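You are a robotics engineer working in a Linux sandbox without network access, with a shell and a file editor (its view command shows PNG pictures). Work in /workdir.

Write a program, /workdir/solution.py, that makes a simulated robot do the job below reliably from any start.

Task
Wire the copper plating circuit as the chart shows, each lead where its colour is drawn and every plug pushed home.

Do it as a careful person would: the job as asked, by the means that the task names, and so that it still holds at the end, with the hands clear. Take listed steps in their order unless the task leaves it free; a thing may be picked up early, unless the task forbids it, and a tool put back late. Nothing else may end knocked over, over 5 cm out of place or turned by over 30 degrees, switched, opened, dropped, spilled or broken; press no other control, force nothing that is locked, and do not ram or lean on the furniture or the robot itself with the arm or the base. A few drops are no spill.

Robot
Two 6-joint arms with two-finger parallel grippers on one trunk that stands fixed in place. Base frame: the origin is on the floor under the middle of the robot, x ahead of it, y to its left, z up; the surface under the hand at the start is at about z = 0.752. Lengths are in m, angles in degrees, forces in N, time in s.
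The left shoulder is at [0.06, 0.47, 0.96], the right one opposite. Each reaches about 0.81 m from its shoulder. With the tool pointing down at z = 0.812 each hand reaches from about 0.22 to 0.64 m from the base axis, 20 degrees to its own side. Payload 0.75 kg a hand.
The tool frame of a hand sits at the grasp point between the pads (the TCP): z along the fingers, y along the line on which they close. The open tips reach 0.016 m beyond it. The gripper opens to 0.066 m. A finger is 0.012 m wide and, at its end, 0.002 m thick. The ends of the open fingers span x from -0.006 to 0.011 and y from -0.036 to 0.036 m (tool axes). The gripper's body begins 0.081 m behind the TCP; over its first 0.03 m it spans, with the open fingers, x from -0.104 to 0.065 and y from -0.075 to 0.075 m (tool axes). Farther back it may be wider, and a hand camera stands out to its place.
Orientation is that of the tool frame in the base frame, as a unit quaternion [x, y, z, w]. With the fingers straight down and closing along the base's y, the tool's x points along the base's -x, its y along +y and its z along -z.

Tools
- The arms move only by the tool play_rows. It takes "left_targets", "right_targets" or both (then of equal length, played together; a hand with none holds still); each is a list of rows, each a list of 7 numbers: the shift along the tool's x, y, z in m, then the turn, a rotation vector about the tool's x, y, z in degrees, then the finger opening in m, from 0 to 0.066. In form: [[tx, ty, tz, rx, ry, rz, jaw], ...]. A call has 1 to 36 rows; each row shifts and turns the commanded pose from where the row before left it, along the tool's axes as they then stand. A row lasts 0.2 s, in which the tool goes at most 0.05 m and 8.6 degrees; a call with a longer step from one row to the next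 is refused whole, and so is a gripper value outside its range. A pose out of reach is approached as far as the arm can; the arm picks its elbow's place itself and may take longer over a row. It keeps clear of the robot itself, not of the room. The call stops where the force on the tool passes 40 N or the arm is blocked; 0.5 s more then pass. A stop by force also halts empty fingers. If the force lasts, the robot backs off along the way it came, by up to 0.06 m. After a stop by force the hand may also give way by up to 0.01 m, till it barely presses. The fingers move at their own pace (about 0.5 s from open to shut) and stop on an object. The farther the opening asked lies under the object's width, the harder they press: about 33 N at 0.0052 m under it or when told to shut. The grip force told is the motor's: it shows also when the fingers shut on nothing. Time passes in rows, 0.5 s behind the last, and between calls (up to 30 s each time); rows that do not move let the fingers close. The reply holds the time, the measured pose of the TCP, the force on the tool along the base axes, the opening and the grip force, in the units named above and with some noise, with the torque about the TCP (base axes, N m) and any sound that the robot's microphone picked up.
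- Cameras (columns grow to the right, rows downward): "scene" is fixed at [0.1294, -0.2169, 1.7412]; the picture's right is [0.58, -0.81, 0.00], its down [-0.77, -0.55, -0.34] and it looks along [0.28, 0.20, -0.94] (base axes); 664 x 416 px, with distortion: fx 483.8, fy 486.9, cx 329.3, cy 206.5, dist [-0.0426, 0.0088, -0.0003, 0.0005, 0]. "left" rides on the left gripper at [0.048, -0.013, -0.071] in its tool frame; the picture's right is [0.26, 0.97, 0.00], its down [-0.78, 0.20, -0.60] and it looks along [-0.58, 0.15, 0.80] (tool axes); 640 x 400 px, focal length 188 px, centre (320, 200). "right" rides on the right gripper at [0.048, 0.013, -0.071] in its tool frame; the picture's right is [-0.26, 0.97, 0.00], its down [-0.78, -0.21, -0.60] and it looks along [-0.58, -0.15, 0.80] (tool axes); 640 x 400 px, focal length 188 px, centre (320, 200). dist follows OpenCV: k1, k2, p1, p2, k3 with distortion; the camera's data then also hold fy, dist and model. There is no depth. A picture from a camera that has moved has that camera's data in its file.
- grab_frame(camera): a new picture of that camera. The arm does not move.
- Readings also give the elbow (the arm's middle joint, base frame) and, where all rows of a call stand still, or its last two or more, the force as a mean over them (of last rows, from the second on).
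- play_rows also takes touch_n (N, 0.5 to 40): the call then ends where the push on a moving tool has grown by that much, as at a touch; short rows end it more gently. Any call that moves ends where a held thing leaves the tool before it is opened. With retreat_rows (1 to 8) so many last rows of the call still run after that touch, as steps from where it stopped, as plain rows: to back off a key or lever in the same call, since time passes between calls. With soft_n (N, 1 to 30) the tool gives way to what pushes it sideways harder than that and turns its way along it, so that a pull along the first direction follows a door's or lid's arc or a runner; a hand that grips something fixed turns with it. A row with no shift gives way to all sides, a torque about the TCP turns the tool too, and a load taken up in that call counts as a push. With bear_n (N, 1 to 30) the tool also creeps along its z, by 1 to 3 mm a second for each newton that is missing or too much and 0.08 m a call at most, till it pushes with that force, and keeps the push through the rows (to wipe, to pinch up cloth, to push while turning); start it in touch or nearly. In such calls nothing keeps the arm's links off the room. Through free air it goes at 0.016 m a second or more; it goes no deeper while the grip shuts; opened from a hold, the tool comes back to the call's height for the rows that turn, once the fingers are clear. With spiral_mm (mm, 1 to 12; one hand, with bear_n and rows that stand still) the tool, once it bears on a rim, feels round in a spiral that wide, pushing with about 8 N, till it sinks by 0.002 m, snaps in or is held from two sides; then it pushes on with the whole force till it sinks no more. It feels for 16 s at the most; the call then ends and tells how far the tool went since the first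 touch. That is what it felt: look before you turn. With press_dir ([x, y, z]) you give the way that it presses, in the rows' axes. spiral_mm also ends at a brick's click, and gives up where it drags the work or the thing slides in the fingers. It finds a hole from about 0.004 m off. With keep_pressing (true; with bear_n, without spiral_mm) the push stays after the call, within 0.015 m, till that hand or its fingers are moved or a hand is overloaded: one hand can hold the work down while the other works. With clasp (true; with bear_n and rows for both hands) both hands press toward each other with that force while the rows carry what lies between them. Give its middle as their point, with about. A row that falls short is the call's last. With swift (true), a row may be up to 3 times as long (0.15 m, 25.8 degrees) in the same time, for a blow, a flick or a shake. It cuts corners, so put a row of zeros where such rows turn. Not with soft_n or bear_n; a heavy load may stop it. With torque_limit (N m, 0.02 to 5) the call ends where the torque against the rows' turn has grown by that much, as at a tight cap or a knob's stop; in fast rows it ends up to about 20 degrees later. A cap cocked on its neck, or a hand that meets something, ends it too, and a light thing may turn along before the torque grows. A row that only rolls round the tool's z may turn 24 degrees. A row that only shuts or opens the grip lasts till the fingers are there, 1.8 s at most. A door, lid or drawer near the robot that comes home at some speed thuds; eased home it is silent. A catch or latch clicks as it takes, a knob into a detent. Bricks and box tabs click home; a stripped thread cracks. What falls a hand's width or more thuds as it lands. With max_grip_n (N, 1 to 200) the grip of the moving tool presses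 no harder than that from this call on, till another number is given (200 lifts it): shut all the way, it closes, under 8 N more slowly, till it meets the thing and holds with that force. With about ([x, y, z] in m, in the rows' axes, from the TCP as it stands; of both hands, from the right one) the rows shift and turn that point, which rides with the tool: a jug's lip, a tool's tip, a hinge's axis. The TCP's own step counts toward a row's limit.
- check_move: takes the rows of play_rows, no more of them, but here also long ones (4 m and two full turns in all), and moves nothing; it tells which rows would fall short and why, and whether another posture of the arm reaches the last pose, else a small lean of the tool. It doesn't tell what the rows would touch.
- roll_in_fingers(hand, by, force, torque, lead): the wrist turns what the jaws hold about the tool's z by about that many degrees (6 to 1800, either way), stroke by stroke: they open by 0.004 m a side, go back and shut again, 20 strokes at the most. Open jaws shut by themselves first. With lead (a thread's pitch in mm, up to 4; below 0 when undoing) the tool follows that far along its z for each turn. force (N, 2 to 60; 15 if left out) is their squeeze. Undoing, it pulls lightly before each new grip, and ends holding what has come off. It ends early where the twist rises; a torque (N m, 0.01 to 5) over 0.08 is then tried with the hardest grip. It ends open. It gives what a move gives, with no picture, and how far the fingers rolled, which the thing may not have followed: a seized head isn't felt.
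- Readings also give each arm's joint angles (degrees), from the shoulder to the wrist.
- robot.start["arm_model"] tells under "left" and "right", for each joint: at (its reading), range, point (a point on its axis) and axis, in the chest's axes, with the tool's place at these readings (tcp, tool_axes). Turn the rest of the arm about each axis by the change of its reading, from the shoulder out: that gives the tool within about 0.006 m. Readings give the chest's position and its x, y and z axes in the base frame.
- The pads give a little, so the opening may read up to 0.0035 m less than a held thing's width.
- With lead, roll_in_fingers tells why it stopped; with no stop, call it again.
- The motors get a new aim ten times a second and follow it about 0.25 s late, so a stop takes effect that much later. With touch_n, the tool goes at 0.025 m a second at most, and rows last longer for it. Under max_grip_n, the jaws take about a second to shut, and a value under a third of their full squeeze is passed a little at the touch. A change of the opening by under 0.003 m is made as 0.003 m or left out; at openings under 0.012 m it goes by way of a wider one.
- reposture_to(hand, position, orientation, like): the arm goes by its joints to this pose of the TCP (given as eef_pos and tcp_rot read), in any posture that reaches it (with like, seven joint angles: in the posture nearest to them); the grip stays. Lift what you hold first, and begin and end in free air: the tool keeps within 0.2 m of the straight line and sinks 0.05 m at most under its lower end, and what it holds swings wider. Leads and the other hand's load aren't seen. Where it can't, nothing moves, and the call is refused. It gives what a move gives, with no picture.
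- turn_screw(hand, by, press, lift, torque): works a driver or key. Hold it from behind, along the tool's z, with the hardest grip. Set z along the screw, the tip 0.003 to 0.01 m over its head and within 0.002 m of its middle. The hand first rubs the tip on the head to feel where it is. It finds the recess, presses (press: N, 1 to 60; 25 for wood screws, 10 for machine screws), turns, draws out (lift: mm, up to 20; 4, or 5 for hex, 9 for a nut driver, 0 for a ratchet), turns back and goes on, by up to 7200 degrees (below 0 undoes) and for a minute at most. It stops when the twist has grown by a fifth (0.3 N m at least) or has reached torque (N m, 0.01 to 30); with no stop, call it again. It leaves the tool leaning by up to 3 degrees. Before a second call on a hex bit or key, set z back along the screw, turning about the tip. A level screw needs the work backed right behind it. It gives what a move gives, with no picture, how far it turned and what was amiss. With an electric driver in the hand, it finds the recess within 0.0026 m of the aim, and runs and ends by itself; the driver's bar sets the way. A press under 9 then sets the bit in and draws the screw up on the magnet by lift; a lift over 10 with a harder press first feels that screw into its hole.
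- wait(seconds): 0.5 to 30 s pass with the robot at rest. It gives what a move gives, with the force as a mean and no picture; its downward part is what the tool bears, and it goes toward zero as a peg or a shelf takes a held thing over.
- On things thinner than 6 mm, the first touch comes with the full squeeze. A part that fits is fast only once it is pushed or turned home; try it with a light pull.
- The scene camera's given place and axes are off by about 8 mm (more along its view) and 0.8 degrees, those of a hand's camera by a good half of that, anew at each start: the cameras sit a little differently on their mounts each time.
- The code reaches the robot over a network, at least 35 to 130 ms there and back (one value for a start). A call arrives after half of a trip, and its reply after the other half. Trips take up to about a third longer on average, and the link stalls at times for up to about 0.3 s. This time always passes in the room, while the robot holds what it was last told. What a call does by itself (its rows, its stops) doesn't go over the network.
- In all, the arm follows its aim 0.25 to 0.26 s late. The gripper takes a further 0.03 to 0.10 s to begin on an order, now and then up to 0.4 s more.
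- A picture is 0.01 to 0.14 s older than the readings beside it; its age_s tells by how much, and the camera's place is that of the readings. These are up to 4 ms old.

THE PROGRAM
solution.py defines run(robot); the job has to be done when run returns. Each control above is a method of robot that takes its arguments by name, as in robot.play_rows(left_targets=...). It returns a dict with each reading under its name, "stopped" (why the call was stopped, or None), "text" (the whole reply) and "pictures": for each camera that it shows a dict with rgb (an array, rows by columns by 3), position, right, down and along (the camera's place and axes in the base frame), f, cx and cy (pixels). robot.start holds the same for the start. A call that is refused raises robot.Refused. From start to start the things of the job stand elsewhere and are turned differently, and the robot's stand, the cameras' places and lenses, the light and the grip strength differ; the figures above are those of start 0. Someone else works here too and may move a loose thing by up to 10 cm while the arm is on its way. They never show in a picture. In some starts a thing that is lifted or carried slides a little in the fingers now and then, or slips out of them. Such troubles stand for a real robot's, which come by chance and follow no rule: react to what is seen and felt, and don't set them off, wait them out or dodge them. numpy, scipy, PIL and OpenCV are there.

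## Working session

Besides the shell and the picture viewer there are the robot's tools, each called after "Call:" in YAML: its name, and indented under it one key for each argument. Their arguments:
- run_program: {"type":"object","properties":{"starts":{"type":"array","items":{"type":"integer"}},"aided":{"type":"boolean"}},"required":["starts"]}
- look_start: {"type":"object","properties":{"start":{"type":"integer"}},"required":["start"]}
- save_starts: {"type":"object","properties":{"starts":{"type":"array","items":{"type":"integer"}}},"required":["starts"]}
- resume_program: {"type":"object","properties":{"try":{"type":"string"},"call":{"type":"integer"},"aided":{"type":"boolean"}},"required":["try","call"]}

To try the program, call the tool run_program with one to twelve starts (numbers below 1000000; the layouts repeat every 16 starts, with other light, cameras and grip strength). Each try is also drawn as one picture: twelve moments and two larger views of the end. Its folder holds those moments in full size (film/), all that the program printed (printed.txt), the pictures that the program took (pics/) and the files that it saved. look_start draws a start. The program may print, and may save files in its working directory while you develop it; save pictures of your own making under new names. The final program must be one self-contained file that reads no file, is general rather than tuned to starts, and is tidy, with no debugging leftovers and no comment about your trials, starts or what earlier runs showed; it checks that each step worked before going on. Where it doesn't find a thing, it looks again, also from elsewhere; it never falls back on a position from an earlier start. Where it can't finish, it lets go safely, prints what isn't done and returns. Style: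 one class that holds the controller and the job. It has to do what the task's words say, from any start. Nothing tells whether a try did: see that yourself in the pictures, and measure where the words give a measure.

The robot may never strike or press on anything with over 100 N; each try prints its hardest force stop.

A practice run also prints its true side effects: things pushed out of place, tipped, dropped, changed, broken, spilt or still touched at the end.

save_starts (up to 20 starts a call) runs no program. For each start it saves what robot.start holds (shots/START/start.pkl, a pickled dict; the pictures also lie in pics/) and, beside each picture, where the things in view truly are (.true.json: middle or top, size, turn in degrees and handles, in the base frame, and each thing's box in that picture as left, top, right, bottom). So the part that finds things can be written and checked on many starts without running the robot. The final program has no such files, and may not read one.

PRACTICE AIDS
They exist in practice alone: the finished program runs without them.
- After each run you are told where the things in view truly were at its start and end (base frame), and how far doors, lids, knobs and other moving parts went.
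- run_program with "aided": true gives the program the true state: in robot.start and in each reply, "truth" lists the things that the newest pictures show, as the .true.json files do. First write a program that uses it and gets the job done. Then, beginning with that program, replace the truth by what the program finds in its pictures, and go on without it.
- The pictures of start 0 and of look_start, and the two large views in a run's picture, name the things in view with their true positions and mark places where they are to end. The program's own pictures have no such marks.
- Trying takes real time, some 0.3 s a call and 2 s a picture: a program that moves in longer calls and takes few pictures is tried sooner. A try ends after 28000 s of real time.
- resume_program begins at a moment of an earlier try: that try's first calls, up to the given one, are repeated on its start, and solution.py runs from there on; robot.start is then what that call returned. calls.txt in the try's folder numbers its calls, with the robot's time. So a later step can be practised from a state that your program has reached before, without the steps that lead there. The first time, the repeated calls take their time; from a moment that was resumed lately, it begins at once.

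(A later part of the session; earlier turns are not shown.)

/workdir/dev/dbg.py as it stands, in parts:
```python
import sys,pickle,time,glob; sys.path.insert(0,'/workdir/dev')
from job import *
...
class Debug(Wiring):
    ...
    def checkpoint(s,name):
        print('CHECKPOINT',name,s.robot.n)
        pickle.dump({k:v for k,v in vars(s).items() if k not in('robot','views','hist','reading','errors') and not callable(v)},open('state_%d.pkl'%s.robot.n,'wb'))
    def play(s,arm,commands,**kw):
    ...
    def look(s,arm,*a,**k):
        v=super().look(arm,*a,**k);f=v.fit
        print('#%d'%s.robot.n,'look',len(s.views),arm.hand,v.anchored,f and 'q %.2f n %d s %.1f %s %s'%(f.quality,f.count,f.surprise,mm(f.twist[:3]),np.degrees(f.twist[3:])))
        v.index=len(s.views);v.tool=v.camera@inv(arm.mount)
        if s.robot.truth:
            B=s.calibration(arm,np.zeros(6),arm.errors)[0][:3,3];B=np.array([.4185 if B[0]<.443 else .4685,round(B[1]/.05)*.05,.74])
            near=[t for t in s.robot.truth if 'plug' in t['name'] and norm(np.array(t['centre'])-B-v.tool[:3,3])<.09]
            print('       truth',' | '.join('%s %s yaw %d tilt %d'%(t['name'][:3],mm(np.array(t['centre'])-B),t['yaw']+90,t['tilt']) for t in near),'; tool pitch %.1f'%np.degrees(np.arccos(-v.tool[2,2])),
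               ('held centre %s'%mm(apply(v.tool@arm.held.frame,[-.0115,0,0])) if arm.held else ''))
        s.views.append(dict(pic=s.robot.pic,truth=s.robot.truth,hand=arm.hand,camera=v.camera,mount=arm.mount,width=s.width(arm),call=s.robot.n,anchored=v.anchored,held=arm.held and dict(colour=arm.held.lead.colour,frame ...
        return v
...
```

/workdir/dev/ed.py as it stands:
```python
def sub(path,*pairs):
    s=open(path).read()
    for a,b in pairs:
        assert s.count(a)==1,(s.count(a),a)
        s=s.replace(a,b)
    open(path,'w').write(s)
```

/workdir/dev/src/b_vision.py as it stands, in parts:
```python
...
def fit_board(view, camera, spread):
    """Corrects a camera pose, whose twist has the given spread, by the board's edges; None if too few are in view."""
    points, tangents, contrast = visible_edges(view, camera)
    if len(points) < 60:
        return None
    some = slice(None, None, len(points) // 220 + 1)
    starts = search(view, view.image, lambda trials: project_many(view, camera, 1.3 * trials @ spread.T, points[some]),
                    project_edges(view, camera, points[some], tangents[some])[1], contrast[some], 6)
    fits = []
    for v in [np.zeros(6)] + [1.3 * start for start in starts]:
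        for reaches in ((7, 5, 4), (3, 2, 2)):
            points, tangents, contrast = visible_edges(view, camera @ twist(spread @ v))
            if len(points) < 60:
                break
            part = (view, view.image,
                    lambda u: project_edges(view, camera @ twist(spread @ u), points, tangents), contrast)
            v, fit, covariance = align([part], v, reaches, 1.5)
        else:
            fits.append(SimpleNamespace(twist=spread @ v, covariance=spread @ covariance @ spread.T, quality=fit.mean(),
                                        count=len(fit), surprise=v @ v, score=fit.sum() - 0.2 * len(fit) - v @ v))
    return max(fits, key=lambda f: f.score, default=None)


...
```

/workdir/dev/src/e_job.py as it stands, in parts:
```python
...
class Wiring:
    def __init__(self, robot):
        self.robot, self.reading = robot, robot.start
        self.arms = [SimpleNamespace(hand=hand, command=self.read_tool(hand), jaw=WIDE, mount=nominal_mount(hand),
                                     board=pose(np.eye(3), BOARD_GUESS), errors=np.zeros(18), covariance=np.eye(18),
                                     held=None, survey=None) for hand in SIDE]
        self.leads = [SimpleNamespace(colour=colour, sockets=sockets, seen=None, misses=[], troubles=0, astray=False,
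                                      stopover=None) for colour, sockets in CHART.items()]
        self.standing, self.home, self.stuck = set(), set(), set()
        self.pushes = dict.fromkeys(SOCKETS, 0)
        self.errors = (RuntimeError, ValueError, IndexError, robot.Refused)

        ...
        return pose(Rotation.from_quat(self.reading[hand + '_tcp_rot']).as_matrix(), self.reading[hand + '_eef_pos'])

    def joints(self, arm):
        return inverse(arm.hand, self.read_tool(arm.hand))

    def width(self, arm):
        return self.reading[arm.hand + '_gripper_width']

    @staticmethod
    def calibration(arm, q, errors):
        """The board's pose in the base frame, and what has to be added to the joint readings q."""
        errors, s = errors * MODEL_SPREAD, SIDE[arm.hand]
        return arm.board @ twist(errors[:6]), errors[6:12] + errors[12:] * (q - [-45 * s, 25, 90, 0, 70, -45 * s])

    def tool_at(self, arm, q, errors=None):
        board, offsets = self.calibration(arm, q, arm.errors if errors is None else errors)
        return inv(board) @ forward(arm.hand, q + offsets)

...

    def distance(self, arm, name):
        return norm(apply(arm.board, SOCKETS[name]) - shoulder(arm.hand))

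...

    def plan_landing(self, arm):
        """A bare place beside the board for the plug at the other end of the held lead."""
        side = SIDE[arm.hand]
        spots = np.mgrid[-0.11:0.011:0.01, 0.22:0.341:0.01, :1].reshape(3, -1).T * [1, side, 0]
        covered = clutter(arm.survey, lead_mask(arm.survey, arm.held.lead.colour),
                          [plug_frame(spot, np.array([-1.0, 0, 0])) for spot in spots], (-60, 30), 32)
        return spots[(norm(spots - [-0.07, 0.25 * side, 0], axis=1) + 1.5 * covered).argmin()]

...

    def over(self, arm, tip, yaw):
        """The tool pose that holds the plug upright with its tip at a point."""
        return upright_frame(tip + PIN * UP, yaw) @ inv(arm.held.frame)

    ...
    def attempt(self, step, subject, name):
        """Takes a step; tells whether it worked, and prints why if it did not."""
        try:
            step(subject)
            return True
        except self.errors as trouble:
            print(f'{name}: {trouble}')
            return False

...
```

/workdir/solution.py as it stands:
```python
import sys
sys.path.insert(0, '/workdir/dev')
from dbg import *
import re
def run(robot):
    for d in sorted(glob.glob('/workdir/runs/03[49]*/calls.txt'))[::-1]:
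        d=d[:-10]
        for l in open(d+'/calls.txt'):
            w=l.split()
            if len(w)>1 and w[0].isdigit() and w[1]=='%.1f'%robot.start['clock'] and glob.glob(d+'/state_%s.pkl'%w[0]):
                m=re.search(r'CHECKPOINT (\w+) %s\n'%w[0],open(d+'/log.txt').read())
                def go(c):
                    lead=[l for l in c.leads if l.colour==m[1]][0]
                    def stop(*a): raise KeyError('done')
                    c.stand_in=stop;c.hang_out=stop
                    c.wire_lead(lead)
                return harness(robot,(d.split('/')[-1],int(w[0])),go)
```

```bash
cd /workdir; python3 - <<'E'
import sys,re; sys.path.insert(0,'/workdir/dev')
from ed import sub
S='/workdir/dev/src/'
sub(S+'b_vision.py',("count=len(fit), surprise=v @ v","surprise=v @ v"))
sub(S+'e_job.py',("(RuntimeError, ValueError, IndexError, robot.Refused)","(RuntimeError, ValueError, IndexError, cv2.error, robot.Refused)"),
("self.errors = (Runt","self.failures = (Runt"),("except self.errors as","except self.failures as"),
("    def distance(self, arm, name):","    @staticmethod\n    def distance(arm, name):"),
("    def plan_landing(self, arm):","    @staticmethod\n    def plan_landing(arm):"),
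("    def over(self, arm, tip, yaw):","    @staticmethod\n    def over(arm, tip, yaw):"))
sub('/workdir/dev/dbg.py',("f.quality,f.count,f.surprise","f.quality,0,f.surprise"),("'reading','errors')","'reading','errors','failures')"))
E
sh dev/final.sh; cp dev/final.py solution.py; cp -r dev/src dev/src_052
```

```text
0
```

Call:
run_program:
  starts: [200,201,202,203,204,205,206,207,208,209,210,211]

```text
start 200: the program ran to its end; ended at 565 s after 408 calls; force stops 0; side effects: none; picture: runs/052_start200/film.png
truly, at the start (base frame, m): red test lead middle [0.474, 0.199, 0.742]; red banana plug middle [0.341, 0.243, 0.747], turned -110.0 degrees; red banana plug middle [0.326, 0.202, 0.747], turned -110.0 degrees; yellow test lead middle [0.456, -0.26, 0.743]; yellow banana plug middle [0.326, -0.195, 0.747], turned -108.0 degrees; yellow banana plug middle [0.312, -0.237, 0.747], turned -108.0 degrees; blue test lead middle [0.583, 0.28, 0.743]; blue banana plug middle [0.447, 0.331, 0.747], turned -102.0 degrees; blue banana plug middle [0.438, 0.288, 0.747], turned -102.0 degrees; black test lead middle [0.585, -0.339, 0.742]; black banana plug middle [0.445, -0.329, 0.747], turned -96.0 degrees; black banana plug middle [0.44, -0.372, 0.747], turned -96.0 degrees; centrifuge rotor middle [0.385, -0.475, 0.761], turned -90.0 degrees
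truly, at the end (base frame, m): red test lead middle [0.593, -0.004, 0.818]; red banana plug middle [0.515, -0.052, 0.81], turned -115.0 degrees; red banana plug middle [0.515, 0.052, 0.836], turned 90.0 degrees; yellow test lead middle [0.498, -0.156, 0.802]; yellow banana plug middle [0.515, -0.11, 0.81], turned -89.0 degrees; yellow banana plug middle [0.376, -0.11, 0.8], turned -42.0 degrees; blue test lead middle [0.459, 0.04, 0.845]; blue banana plug middle [0.376, 0.052, 0.828], turned -46.0 degrees; blue banana plug middle [0.376, -0.052, 0.8], turned -114.0 degrees; black test lead middle [0.441, 0.08, 0.853]; black banana plug middle [0.515, 0.11, 0.836], turned -56.0 degrees; black banana plug middle [0.376, 0.11, 0.828], turned 159.0 degrees; centrifuge rotor middle [0.385, -0.475, 0.761], turned -90.0 degrees; centrifuge lid middle [0.605, -0.475, 0.777], turned -90.0 degrees; red bottle cap middle [0.565, 0.588, 0.76], turned -90.0 degrees; bench centrifuge middle [0.495, -0.675, 0.796], turned -90.0 degrees
All eight plugs are home.

start 201: the program ran to its end; ended at 559 s after 421 calls; force stops 0; side effects: none; picture: runs/052_start201/film.png
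truly, at the start (base frame, m): red test lead middle [0.536, 0.27, 0.743]; red banana plug middle [0.392, 0.294, 0.747], turned -91.0 degrees; red banana plug middle [0.392, 0.25, 0.747], turned -91.0 degrees; yellow test lead middle [0.566, -0.149, 0.748]; yellow banana plug middle [0.427, -0.156, 0.747], turned -75.0 degrees; yellow banana plug middle [0.438, -0.199, 0.747], turned -75.0 degrees; blue test lead middle [0.559, 0.355, 0.743]; blue banana plug middle [0.422, 0.402, 0.747], turned -100.0 degrees; blue banana plug middle [0.414, 0.359, 0.747], turned -100.0 degrees; black test lead middle [0.503, -0.182, 0.743]; black banana plug middle [0.363, -0.221, 0.747], turned -66.0 degrees; black banana plug middle [0.381, -0.261, 0.747], turned -66.0 degrees; centrifuge rotor middle [0.385, -0.425, 0.761], turned -90.0 degrees
truly, at the end (base frame, m): red test lead middle [0.596, 0.057, 0.818]; red banana plug middle [0.515, 0.102, 0.836], turned -92.0 degrees; red banana plug middle [0.515, -0.002, 0.81], turned -111.0 degrees; yellow test lead middle [0.505, -0.102, 0.802]; yellow banana plug middle [0.515, -0.06, 0.81], turned -85.0 degrees; yellow banana plug middle [0.376, -0.06, 0.8], turned -89.0 degrees; blue test lead middle [0.445, 0.062, 0.822]; blue banana plug middle [0.376, 0.102, 0.828], turned -137.0 degrees; blue banana plug middle [0.376, -0.002, 0.8], turned -96.0 degrees; black test lead middle [0.496, 0.123, 0.852]; black banana plug middle [0.515, 0.16, 0.836], turned -47.0 degrees; black banana plug middle [0.376, 0.16, 0.828], turned 80.0 degrees; centrifuge rotor middle [0.385, -0.425, 0.761], turned -90.0 degrees; centrifuge lid middle [0.605, -0.425, 0.777], turned -90.0 degrees; red bottle cap middle [0.565, 0.638, 0.76],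 turned -90.0 degrees; bench centrifuge middle [0.495, -0.625, 0.796], turned -90.0 degrees
All eight plugs are home.

start 202: the program ran to its end; ended at 665 s after 491 calls; force stops 1, the hardest at 40 N; side effects: none; picture: runs/052_start202/film.png
truly, at the start (base frame, m): red test lead middle [0.552, 0.134, 0.742]; red banana plug middle [0.412, 0.154, 0.747], turned -80.0 degrees; red banana plug middle [0.42, 0.111, 0.747], turned -80.0 degrees; yellow test lead middle [0.54, -0.414, 0.742]; yellow banana plug middle [0.428, -0.321, 0.747], turned -121.0 degrees; yellow banana plug middle [0.405, -0.359, 0.747], turned -121.0 degrees; blue test lead middle [0.456, 0.215, 0.743]; blue banana plug middle [0.31, 0.211, 0.747], turned -80.0 degrees; blue banana plug middle [0.318, 0.168, 0.747], turned -80.0 degrees; black test lead middle [0.419, -0.365, 0.747]; black banana plug middle [0.276, -0.384, 0.747], turned -73.0 degrees; black banana plug middle [0.289, -0.426, 0.747], turned -73.0 degrees; centrifuge rotor middle [0.335, -0.575, 0.761], turned -90.0 degrees; wiring chart middle [0.726, 0.007, 0.873], turned -97.0 degrees; centrifuge lid middle [0.555, -0.575, 0.777], turned -90.0 degrees
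truly, at the end (base frame, m): red test lead middle [0.549, -0.099, 0.839]; red banana plug middle [0.465, -0.152, 0.81], turned -99.0 degrees; red banana plug middle [0.465, -0.048, 0.835], turned 24.0 degrees; yellow test lead middle [0.437, -0.215, 0.811]; yellow banana plug middle [0.326, -0.21, 0.8], turned -149.0 degrees; yellow banana plug middle [0.465, -0.21, 0.81], turned -89.0 degrees; blue test lead middle [0.388, -0.105, 0.823]; blue banana plug middle [0.326, -0.048, 0.828], turned -172.0 degrees; blue banana plug middle [0.326, -0.152, 0.8], turned -130.0 degrees; black test lead middle [0.455, -0.046, 0.847]; black banana plug middle [0.465, 0.01, 0.836], turned -80.0 degrees; black banana plug middle [0.326, 0.01, 0.828], turned -90.0 degrees; centrifuge rotor middle [0.335, -0.575, 0.761], turned -90.0 degrees; centrifuge lid middle [0.555, -0.575, 0.777], turned -90.0 degrees; red bottle cap middle [0.515, 0.488, 0.76], turned -90.0 degrees; bench centrifuge middle [0.445, -0.775, 0.796], turned -90.0 degrees
red lead: the fingers did not get the plug
red lead: the left arm was stopped: stopped in row 2 (left hand): the force on the tool passed its limit at 40 N (the readings are from after the stop); the commanded pose is now the measured one
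All eight plugs are home.

start 203: the program ran to its end; ended at 510 s after 357 calls; force stops 0; side effects: none; picture: runs/052_start203/film.png
truly, at the start (base frame, m): red test lead middle [0.446, 0.203, 0.744]; red banana plug middle [0.301, 0.195, 0.747], turned -78.0 degrees; red banana plug middle [0.309, 0.151, 0.747], turned -75.0 degrees; yellow test lead middle [0.562, -0.263, 0.743]; yellow banana plug middle [0.416, -0.26, 0.747], turned -83.0 degrees; yellow banana plug middle [0.423, -0.303, 0.747], turned -84.0 degrees; blue test lead middle [0.544, 0.276, 0.743]; blue banana plug middle [0.38, 0.295, 0.747], turned -90.0 degrees; blue banana plug middle [0.431, 0.249, 0.747], turned -108.0 degrees; black test lead middle [0.412, -0.296, 0.743]; black banana plug middle [0.269, -0.272, 0.747], turned -91.0 degrees; black banana plug middle [0.268, -0.316, 0.747], turned -91.0 degrees; centrifuge rotor middle [0.335, -0.525, 0.761], turned -90.0 degrees
truly, at the end (base frame, m): red test lead middle [0.544, -0.049, 0.817]; red banana plug middle [0.465, -0.102, 0.81], turned -124.0 degrees; red banana plug middle [0.465, 0.002, 0.836], turned 83.0 degrees; yellow test lead middle [0.429, -0.215, 0.799]; yellow banana plug middle [0.326, -0.16, 0.8], turned 36.0 degrees; yellow banana plug middle [0.465, -0.16, 0.81], turned -89.0 degrees; blue test lead middle [0.393, -0.037, 0.822]; blue banana plug middle [0.326, 0.002, 0.828], turned -158.0 degrees; blue banana plug middle [0.326, -0.102, 0.8], turned -90.0 degrees; black test lead middle [0.448, 0.002, 0.843]; black banana plug middle [0.465, 0.06, 0.836], turned -64.0 degrees; black banana plug middle [0.326, 0.06, 0.828], turned -65.0 degrees; centrifuge rotor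 middle [0.335, -0.525, 0.761], turned -90.0 degrees; centrifuge lid middle [0.555, -0.525, 0.777], turned -90.0 degrees; red bottle cap middle [0.515, 0.538, 0.76], turned -90.0 degrees; bench centrifuge middle [0.445, -0.725, 0.796], turned -90.0 degrees
All eight plugs are home.

start 204: the program ran to its end; ended at 616 s after 437 calls; force stops 0; side effects: none; picture: runs/052_start204/film.png
truly, at the start (base frame, m): red test lead middle [0.522, 0.131, 0.743]; red banana plug middle [0.38, 0.102, 0.747], turned -69.0 degrees; red banana plug middle [0.394, 0.06, 0.747], turned -68.0 degrees; yellow test lead middle [0.484, -0.357, 0.743]; yellow banana plug middle [0.339, -0.362, 0.747], turned -79.0 degrees; yellow banana plug middle [0.347, -0.405, 0.747], turned -79.0 degrees; blue test lead middle [0.422, 0.162, 0.743]; blue banana plug middle [0.275, 0.17, 0.747], turned -85.0 degrees; blue banana plug middle [0.282, 0.126, 0.747], turned -84.0 degrees; black test lead middle [0.509, -0.515, 0.742]; black banana plug middle [0.381, -0.475, 0.747], turned -118.0 degrees; black banana plug middle [0.361, -0.514, 0.747], turned -118.0 degrees; centrifuge lid middle [0.555, -0.625, 0.777], turned -90.0 degrees; centrifuge rotor middle [0.335, -0.625, 0.761], turned -90.0 degrees; wiring chart middle [0.751, -0.158, 0.873], turned -79.0 degrees
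truly, at the end (base frame, m): red test lead middle [0.54, -0.118, 0.826]; red banana plug middle [0.465, -0.202, 0.81], turned -130.0 degrees; red banana plug middle [0.465, -0.098, 0.836], turned 60.0 degrees; yellow test lead middle [0.445, -0.318, 0.8]; yellow banana plug middle [0.465, -0.26, 0.81], turned -89.0 degrees; yellow banana plug middle [0.326, -0.26, 0.8], turned -150.0 degrees; blue test lead middle [0.416, -0.161, 0.837]; blue banana plug middle [0.326, -0.098, 0.828], turned -118.0 degrees; blue banana plug middle [0.326, -0.202, 0.8], turned -95.0 degrees; black test lead middle [0.453, -0.097, 0.856]; black banana plug middle [0.465, -0.04, 0.836], turned -89.0 degrees; black banana plug middle [0.326, -0.04, 0.828], turned -70.0 degrees; centrifuge rotor middle [0.335, -0.625, 0.761], turned -90.0 degrees; centrifuge lid middle [0.555, -0.625, 0.777], turned -90.0 degrees; red bottle cap middle [0.515, 0.438, 0.76], turned -90.0 degrees; bench centrifuge middle [0.445, -0.825, 0.796], turned -90.0 degrees
All eight plugs are home.

start 205: the program ran to its end; ended at 556 s after 396 calls; force stops 0; side effects: none; picture: runs/052_start205/film.png
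truly, at the start (base frame, m): red test lead middle [0.519, 0.06, 0.742]; red banana plug middle [0.387, 0.11, 0.747], turned -111.0 degrees; red banana plug middle [0.371, 0.069, 0.747], turned -111.0 degrees; yellow test lead middle [0.525, -0.386, 0.743]; yellow banana plug middle [0.42, -0.37, 0.747], turned -102.0 degrees; yellow banana plug middle [0.411, -0.413, 0.747], turned -102.0 degrees; blue test lead middle [0.443, 0.18, 0.743]; blue banana plug middle [0.299, 0.199, 0.747], turned -89.0 degrees; blue banana plug middle [0.3, 0.155, 0.747], turned -89.0 degrees; black test lead middle [0.452, -0.41, 0.743]; black banana plug middle [0.311, -0.375, 0.747], turned -95.0 degrees; black banana plug middle [0.307, -0.418, 0.747], turned -95.0 degrees; wiring chart middle [0.718, -0.246, 0.873], turned -103.0 degrees
truly, at the end (base frame, m): red test lead middle [0.512, -0.13, 0.846]; red banana plug middle [0.465, -0.202, 0.81], turned -130.0 degrees; red banana plug middle [0.465, -0.098, 0.836], turned 19.0 degrees; yellow test lead middle [0.456, -0.296, 0.83]; yellow banana plug middle [0.465, -0.26, 0.81], turned -105.0 degrees; yellow banana plug middle [0.326, -0.26, 0.8], turned -107.0 degrees; blue test lead middle [0.388, -0.136, 0.818]; blue banana plug middle [0.326, -0.098, 0.828], turned -164.0 degrees; blue banana plug middle [0.326, -0.202, 0.8], turned -108.0 degrees; black test lead middle [0.445, -0.1, 0.837]; black banana plug middle [0.465, -0.04, 0.836], turned -89.0 degrees; black banana plug middle [0.326, -0.04, 0.828], turned -59.0 degrees; centrifuge rotor middle [0.335, -0.625, 0.761], turned -90.0 degrees; centrifuge lid middle [0.555, -0.625, 0.777], turned -90.0 degrees; red bottle cap middle [0.515, 0.438, 0.76], turned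 -90.0 degrees; bench centrifuge middle [0.445, -0.825, 0.796], turned -90.0 degrees
All eight plugs are home.

start 206: the program ran to its end; ended at 923 s after 715 calls; force stops 0; side effects: none; picture: runs/052_start206/film.png
truly, at the start (base frame, m): red test lead middle [0.428, 0.114, 0.743]; red banana plug middle [0.284, 0.089, 0.747], turned -72.0 degrees; red banana plug middle [0.298, 0.047, 0.747], turned -72.0 degrees; yellow test lead middle [0.526, -0.362, 0.743]; yellow banana plug middle [0.381, -0.348, 0.747], turned -85.0 degrees; yellow banana plug middle [0.384, -0.392, 0.747], turned -82.0 degrees; blue test lead middle [0.515, 0.153, 0.743]; blue banana plug middle [0.371, 0.173, 0.747], turned -89.0 degrees; blue banana plug middle [0.371, 0.135, 0.747], turned -88.0 degrees; black test lead middle [0.448, -0.376, 0.743]; black banana plug middle [0.301, -0.368, 0.747], turned -86.0 degrees; black banana plug middle [0.31, -0.412, 0.747], turned -87.0 degrees
truly, at the end (base frame, m): red test lead middle [0.546, -0.142, 0.82]; red banana plug middle [0.465, -0.202, 0.81], turned -125.0 degrees; red banana plug middle [0.465, -0.098, 0.836], turned 61.0 degrees; yellow test lead middle [0.435, -0.31, 0.801]; yellow banana plug middle [0.326, -0.26, 0.8], turned 83.0 degrees; yellow banana plug middle [0.465, -0.26, 0.81], turned -99.0 degrees; blue test lead middle [0.372, -0.152, 0.808]; blue banana plug middle [0.326, -0.098, 0.828], turned 9.0 degrees; blue banana plug middle [0.326, -0.202, 0.8], turned 91.0 degrees; black test lead middle [0.444, -0.106, 0.851]; black banana plug middle [0.465, -0.04, 0.836], turned -90.0 degrees; black banana plug middle [0.326, -0.04, 0.828], turned -89.0 degrees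; centrifuge rotor middle [0.335, -0.625, 0.761], turned -90.0 degrees; centrifuge lid middle [0.555, -0.625, 0.777], turned -90.0 degrees; red bottle cap middle [0.515, 0.438, 0.76], turned -90.0 degrees; bench centrifuge middle [0.445, -0.825, 0.796], turned -90.0 degrees
blue lead: the pin did not find the hole of anode
All eight plugs are home.

start 207: the program ran to its end; ended at 504 s after 383 calls; force stops 0; side effects: none; picture: runs/052_start207/film.png
truly, at the start (base frame, m): red test lead middle [0.497, 0.18, 0.742]; red banana plug middle [0.357, 0.203, 0.747], turned -87.0 degrees; red banana plug middle [0.359, 0.159, 0.747], turned -87.0 degrees; yellow test lead middle [0.526, -0.365, 0.743]; yellow banana plug middle [0.413, -0.273, 0.747], turned -121.0 degrees; yellow banana plug middle [0.391, -0.313, 0.747], turned -122.0 degrees; blue test lead middle [0.389, 0.238, 0.742]; blue banana plug middle [0.272, 0.196, 0.747], turned -89.0 degrees; blue banana plug middle [0.273, 0.152, 0.747], turned -89.0 degrees; black test lead middle [0.415, -0.361, 0.743]; black banana plug middle [0.297, -0.279, 0.747], turned -116.0 degrees; black banana plug middle [0.275, -0.317, 0.747], turned -115.0 degrees; wiring chart middle [0.715, 0.045, 0.873], turned -79.0 degrees
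truly, at the end (base frame, m): red test lead middle [0.544, -0.058, 0.816]; red banana plug middle [0.465, 0.002, 0.836], turned -95.0 degrees; red banana plug middle [0.465, -0.102, 0.81], turned -125.0 degrees; yellow test lead middle [0.445, -0.22, 0.802]; yellow banana plug middle [0.465, -0.16, 0.81], turned -90.0 degrees; yellow banana plug middle [0.326, -0.16, 0.8], turned -105.0 degrees; blue test lead middle [0.376, -0.041, 0.803]; blue banana plug middle [0.326, -0.102, 0.8], turned -105.0 degrees; blue banana plug middle [0.326, 0.002, 0.828], turned 119.0 degrees; black test lead middle [0.445, -0.008, 0.851]; black banana plug middle [0.465, 0.06, 0.836], turned -65.0 degrees; black banana plug middle [0.326, 0.06, 0.828], turned -109.0 degrees; centrifuge rotor middle [0.335, -0.525, 0.761], turned -90.0 degrees; centrifuge lid middle [0.555, -0.525, 0.777], turned -90.0 degrees; red bottle cap middle [0.515, 0.538, 0.76], turned -90.0 degrees; bench centrifuge middle [0.445, -0.725, 0.796], turned -90.0 degrees
All eight plugs are home.

start 208: the program ran to its end; ended at 475 s after 315 calls; force stops 0; side effects: none; picture: runs/052_start208/film.png
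truly, at the start (base frame, m): red test lead middle [0.518, 0.172, 0.742]; red banana plug middle [0.385, 0.221, 0.747], turned -108.0 degrees; red banana plug middle [0.371, 0.179, 0.747], turned -108.0 degrees; yellow test lead middle [0.406, -0.293, 0.743]; yellow banana plug middle [0.265, -0.257, 0.747], turned -96.0 degrees; yellow banana plug middle [0.261, -0.3, 0.747], turned -96.0 degrees; blue test lead middle [0.387, 0.249, 0.742]; blue banana plug middle [0.298, 0.222, 0.747], turned -126.0 degrees; blue banana plug middle [0.272, 0.187, 0.747], turned -126.0 degrees; black test lead middle [0.563, -0.408, 0.742]; black banana plug middle [0.427, -0.37, 0.747], turned -106.0 degrees; black banana plug middle [0.415, -0.412, 0.747], turned -106.0 degrees; wiring chart middle [0.696, -0.11, 0.873], turned -90.0 degrees
truly, at the end (base frame, m): red test lead middle [0.542, -0.04, 0.821]; red banana plug middle [0.465, 0.002, 0.836], turned -96.0 degrees; red banana plug middle [0.465, -0.102, 0.81], turned -121.0 degrees; yellow test lead middle [0.438, -0.222, 0.803]; yellow banana plug middle [0.465, -0.16, 0.81], turned -89.0 degrees; yellow banana plug middle [0.326, -0.16, 0.8], turned -150.0 degrees; blue test lead middle [0.406, -0.035, 0.842]; blue banana plug middle [0.326, -0.102, 0.8], turned -121.0 degrees; blue banana plug middle [0.326, 0.002, 0.827], turned -47.0 degrees; black test lead middle [0.465, 0.029, 0.852]; black banana plug middle [0.465, 0.06, 0.835], turned -64.0 degrees; black banana plug middle [0.326, 0.06, 0.828], turned -14.0 degrees; centrifuge rotor middle [0.335, -0.525, 0.761], turned -90.0 degrees; centrifuge lid middle [0.555, -0.525, 0.777], turned -90.0 degrees; red bottle cap middle [0.515, 0.538, 0.76],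 turned -90.0 degrees; bench centrifuge middle [0.445, -0.725, 0.796], turned -90.0 degrees
All eight plugs are home.

start 209: the program ran to its end; ended at 735 s after 582 calls; force stops 1, the hardest at 40 N; side effects: none; picture: runs/052_start209/film.png
truly, at the start (base frame, m): red test lead middle [0.535, 0.163, 0.743]; red banana plug middle [0.388, 0.147, 0.747], turned -83.0 degrees; red banana plug middle [0.407, 0.105, 0.747], turned -80.0 degrees; yellow test lead middle [0.487, -0.371, 0.743]; yellow banana plug middle [0.36, -0.3, 0.747], turned -111.0 degrees; yellow banana plug middle [0.345, -0.341, 0.747], turned -111.0 degrees; blue test lead middle [0.531, 0.173, 0.744]; blue banana plug middle [0.415, 0.241, 0.747], turned -102.0 degrees; blue banana plug middle [0.375, 0.193, 0.747], turned -103.0 degrees; black test lead middle [0.454, -0.437, 0.743]; black banana plug middle [0.316, -0.392, 0.747], turned -99.0 degrees; black banana plug middle [0.309, -0.436, 0.747], turned -99.0 degrees
truly, at the end (base frame, m): red test lead middle [0.596, -0.09, 0.822]; red banana plug middle [0.515, -0.152, 0.81], turned -111.0 degrees; red banana plug middle [0.515, -0.048, 0.836], turned 63.0 degrees; yellow test lead middle [0.5, -0.255, 0.804]; yellow banana plug middle [0.515, -0.21, 0.81], turned -90.0 degrees; yellow banana plug middle [0.376, -0.21, 0.8], turned -50.0 degrees; blue test lead middle [0.444, -0.057, 0.848]; blue banana plug middle [0.376, -0.048, 0.828], turned -56.0 degrees; blue banana plug middle [0.376, -0.152, 0.8], turned -130.0 degrees; black test lead middle [0.501, -0.048, 0.85]; black banana plug middle [0.515, 0.01, 0.838], turned -73.0 degrees; black banana plug middle [0.376, 0.01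, 0.828], turned -40.0 degrees; centrifuge rotor middle [0.385, -0.575, 0.761], turned -90.0 degrees; centrifuge lid middle [0.605, -0.575, 0.777], turned -90.0 degrees; red bottle cap middle [0.565, 0.488, 0.76], turned -90.0 degrees; bench centrifuge middle [0.495, -0.775, 0.796], turned -90.0 degrees
red lead: no grip on the plug suits its socket
red lead: the left arm was stopped: stopped in row 1 (left hand): the force on the tool passed its limit at 40 N (the readings are from after the stop); the commanded pose is now the measured one
All eight plugs are home.

start 210: the program ran to its end; ended at 602 s after 446 calls; force stops 0; side effects: none; picture: runs/052_start210/film.png
truly, at the start (base frame, m): red test lead middle [0.591, 0.305, 0.743]; red banana plug middle [0.452, 0.263, 0.747], turned -64.0 degrees; red banana plug middle [0.471, 0.223, 0.747], turned -65.0 degrees; yellow test lead middle [0.613, -0.201, 0.742]; yellow banana plug middle [0.466, -0.211, 0.747], turned -68.0 degrees; yellow banana plug middle [0.482, -0.252, 0.747], turned -68.0 degrees; blue test lead middle [0.495, 0.3, 0.743]; blue banana plug middle [0.365, 0.33, 0.747], turned -115.0 degrees; blue banana plug middle [0.346, 0.29, 0.747], turned -115.0 degrees; black test lead middle [0.541, -0.289, 0.743]; black banana plug middle [0.397, -0.274, 0.747], turned -87.0 degrees; black banana plug middle [0.399, -0.318, 0.747], turned -87.0 degrees; centrifuge rotor middle [0.385, -0.475, 0.761], turned -90.0 degrees
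truly, at the end (base frame, m): red test lead middle [0.596, 0.005, 0.813]; red banana plug middle [0.515, 0.052, 0.836], turned -91.0 degrees; red banana plug middle [0.515, -0.052, 0.81], turned -115.0 degrees; yellow test lead middle [0.49, -0.158, 0.802]; yellow banana plug middle [0.515, -0.11, 0.81], turned -89.0 degrees; yellow banana plug middle [0.376, -0.11, 0.8], turned 2.0 degrees; blue test lead middle [0.437, 0.035, 0.818]; blue banana plug middle [0.376, 0.052, 0.828], turned -136.0 degrees; blue banana plug middle [0.376, -0.052, 0.8], turned -119.0 degrees; black test lead middle [0.492, 0.068, 0.838]; black banana plug middle [0.515, 0.11, 0.836], turned -50.0 degrees; black banana plug middle [0.376, 0.11, 0.828], turned 75.0 degrees; centrifuge rotor middle [0.385, -0.475, 0.761], turned -90.0 degrees; centrifuge lid middle [0.605, -0.475, 0.777], turned -90.0 degrees; red bottle cap middle [0.565, 0.588, 0.76], turned -90.0 degrees; bench centrifuge middle [0.495, -0.675, 0.796], turned -90.0 degrees
All eight plugs are home.

start 211: the program ran to its end; ended at 525 s after 367 calls; force stops 0; side effects: none; picture: runs/052_start211/film.png
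truly, at the start (base frame, m): red test lead middle [0.481, 0.182, 0.743]; red banana plug middle [0.335, 0.19, 0.747], turned -86.0 degrees; red banana plug middle [0.34, 0.146, 0.747], turned -85.0 degrees; yellow test lead middle [0.42, -0.262, 0.742]; yellow banana plug middle [0.273, -0.245, 0.747], turned -80.0 degrees; yellow banana plug middle [0.281, -0.288, 0.747], turned -80.0 degrees; blue test lead middle [0.476, 0.229, 0.743]; blue banana plug middle [0.336, 0.273, 0.747], turned -101.0 degrees; blue banana plug middle [0.333, 0.228, 0.747], turned -95.0 degrees; black test lead middle [0.578, -0.331, 0.743]; black banana plug middle [0.433, -0.335, 0.747], turned -80.0 degrees; black banana plug middle [0.441, -0.378, 0.747], turned -80.0 degrees; centrifuge rotor middle [0.335, -0.525, 0.761], turned -90.0 degrees
truly, at the end (base frame, m): red test lead middle [0.544, -0.056, 0.814]; red banana plug middle [0.465, 0.002, 0.836], turned -142.0 degrees; red banana plug middle [0.465, -0.102, 0.81], turned -124.0 degrees; yellow test lead middle [0.445, -0.207, 0.804]; yellow banana plug middle [0.465, -0.16, 0.81], turned -22.0 degrees; yellow banana plug middle [0.326, -0.16, 0.8], turned -146.0 degrees; blue test lead middle [0.384, -0.071, 0.82]; blue banana plug middle [0.326, 0.002, 0.828], turned -127.0 degrees; blue banana plug middle [0.326, -0.102, 0.8], turned 58.0 degrees; black test lead middle [0.451, 0.006, 0.849]; black banana plug middle [0.465, 0.06, 0.836], turned -65.0 degrees; black banana plug middle [0.326, 0.06, 0.828], turned -19.0 degrees; centrifuge rotor middle [0.335, -0.525, 0.761], turned -90.0 degrees; centrifuge lid middle [0.555, -0.525, 0.777], turned -90.0 degrees; red bottle cap middle [0.515, 0.538, 0.76],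 turned -90.0 degrees; bench centrifuge middle [0.445, -0.725, 0.796], turned -90.0 degrees
All eight plugs are home.
```

```bash
cd /workdir; ls runs/052_start209 runs/052_start209/film; ls runs/052_start209/pics | wc -l; cat dev/pm.py; grep -v "play_rows$\|grab_frame$" runs/052_start209/calls.txt runs/052_start202/calls.txt | cut -c1-200; ls runs/052_start209/pics | tail -40 | tr '\n' ' '
```

```text
runs/052_start209:
calls.txt
film
film.png
pics
printed.txt
solution.py

runs/052_start209/film:
00_0s.png
01_46s.png
02_67s.png
03_107s.png
04_133s.png
05_186s.png
06_235s.png
07_327s.png
08_409s.png
09_560s.png
10_656s.png
11_735s.png
240
# montage of a run's own pictures: RUN "[numbers]" "(x0,y0,x1,y1,scale,cols)"
import sys,glob,cv2,numpy as np
x0,y0,x1,y1,k,n=eval(sys.argv[3]) if len(sys.argv)>3 else (0,0,640,400,.66,3)
ims=[]
for i in eval(sys.argv[2]):
    f=glob.glob('/workdir/runs/%s/pics/%03d_*.png'%(sys.argv[1],i))[0]
    im=cv2.resize(cv2.imread(f)[y0:y1,x0:x1],None,fx=k,fy=k,interpolation=cv2.INTER_CUBIC if k>1 else cv2.INTER_AREA);cv2.putText(im,str(i),(5,22),0,.7,(255,0,255),2);ims.append(im)
while len(ims)%n: ims.append(ims[0]*0)
cv2.imwrite('/workdir/view/a.png',np.vstack([np.hstack(ims[i:i+n]) for i in range(0,len(ims),n)]))
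runs/052_start209/calls.txt:126 180.1 s reposture_to
runs/052_start209/calls.txt:147 205.3 s reposture_to
runs/052_start202/calls.txt:116 171.2 s reposture_to
runs/052_start202/calls.txt:137 197.6 s reposture_to
508_left.json 508_left.png 511_left.json 511_left.png 513_left.json 513_left.png 515_left.json 515_left.png 529_left.json 529_left.png 531_left.json 531_left.png 533_left.json 533_left.png 560_left.json 560_left.png 563_right.json 563_right.png 566_right.json 566_right.png 568_right.json 568_right.png 574_right.json 574_right.png 577_right.json 577_right.png 579_right.json 579_right.png 581_right.json 581_right.png 583_right.json 583_right.png 599_right.json 599_right.png 626_right.json 626_right.png 628_right.json 628_right.png 632_left.json 632_left.png 
```

View /workdir/runs/052_start209/film.png

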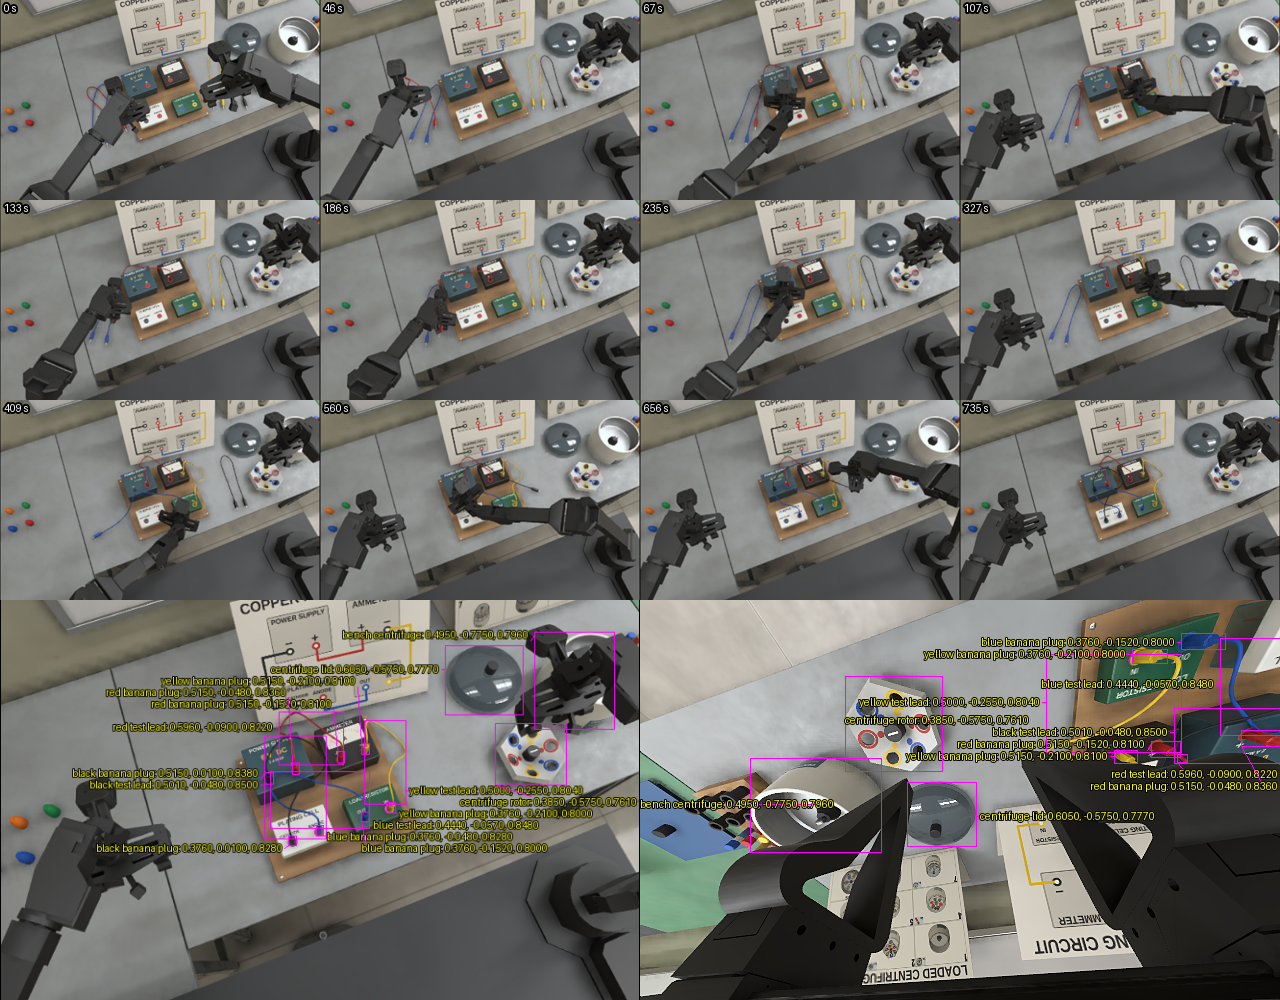

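```bash
cd /workdir; ls; ls dev dev/src; wc -l dev/src/* solution.py; ls -d tries/* 2>/dev/null | tail -15
```

```text
dev
pics
runs
shots
solution.py
start0
view
dev:
__pycache__
ba.py
build.sh
c_old.py
c_old2.py
dbg.py
e_old.py
ed.py
ev.py
fba.py
final.py
final.sh
fing.py
head5.py
head_full.py
head_res.py
head_t26.py
head_t59.py
head_t60.py
head_t62.py
job.py
kin.py
layouts.pkl
mont.py
mot.py
pm.py
rough.py
sm.sh
src
src_019
src_028
src_033
src_039
src_052
t1.pkl
t1.py
t10.py
t11.py
t12.py
t13.py
t14.py
t15.py
t16.py
t17.py
t18.py
t19.py
t2.pkl
t2.py
t20.py
t21.py
t22.py
t23.py
t24.py
t25.py
t26.py
t27.py
t28.py
t29.py
t3.py
t30.pkl
t30.py
t31.py
t32.py
t33.py
t34.py
t35.py
t36.py
t37.py
t38.py
t39.py
t4.py
t40.pkl
t40.py
t41.py
t42.py
t43.py
t44.py
t45.py
t46.py
t47.py
t48.pkl
t48.py
t49.py
t5.py
t50.py
t51.npy
t51.py
t52.py
t53.py
t54.py
t55.py
t56.py
t57.py
t58.py
t6.py
t61.py
t63.py
t64.py
t65.py
t66.py
t7.py
t8.py
t9.py
vis.py
zoom.py

dev/src:
a_geometry.py
b_vision.py
c_plugs.py
d_plan.py
e_job.py
   132 dev/src/a_geometry.py
   237 dev/src/b_vision.py
   252 dev/src/c_plugs.py
    89 dev/src/d_plan.py
   745 dev/src/e_job.py
  1443 solution.py
  2898 total
```

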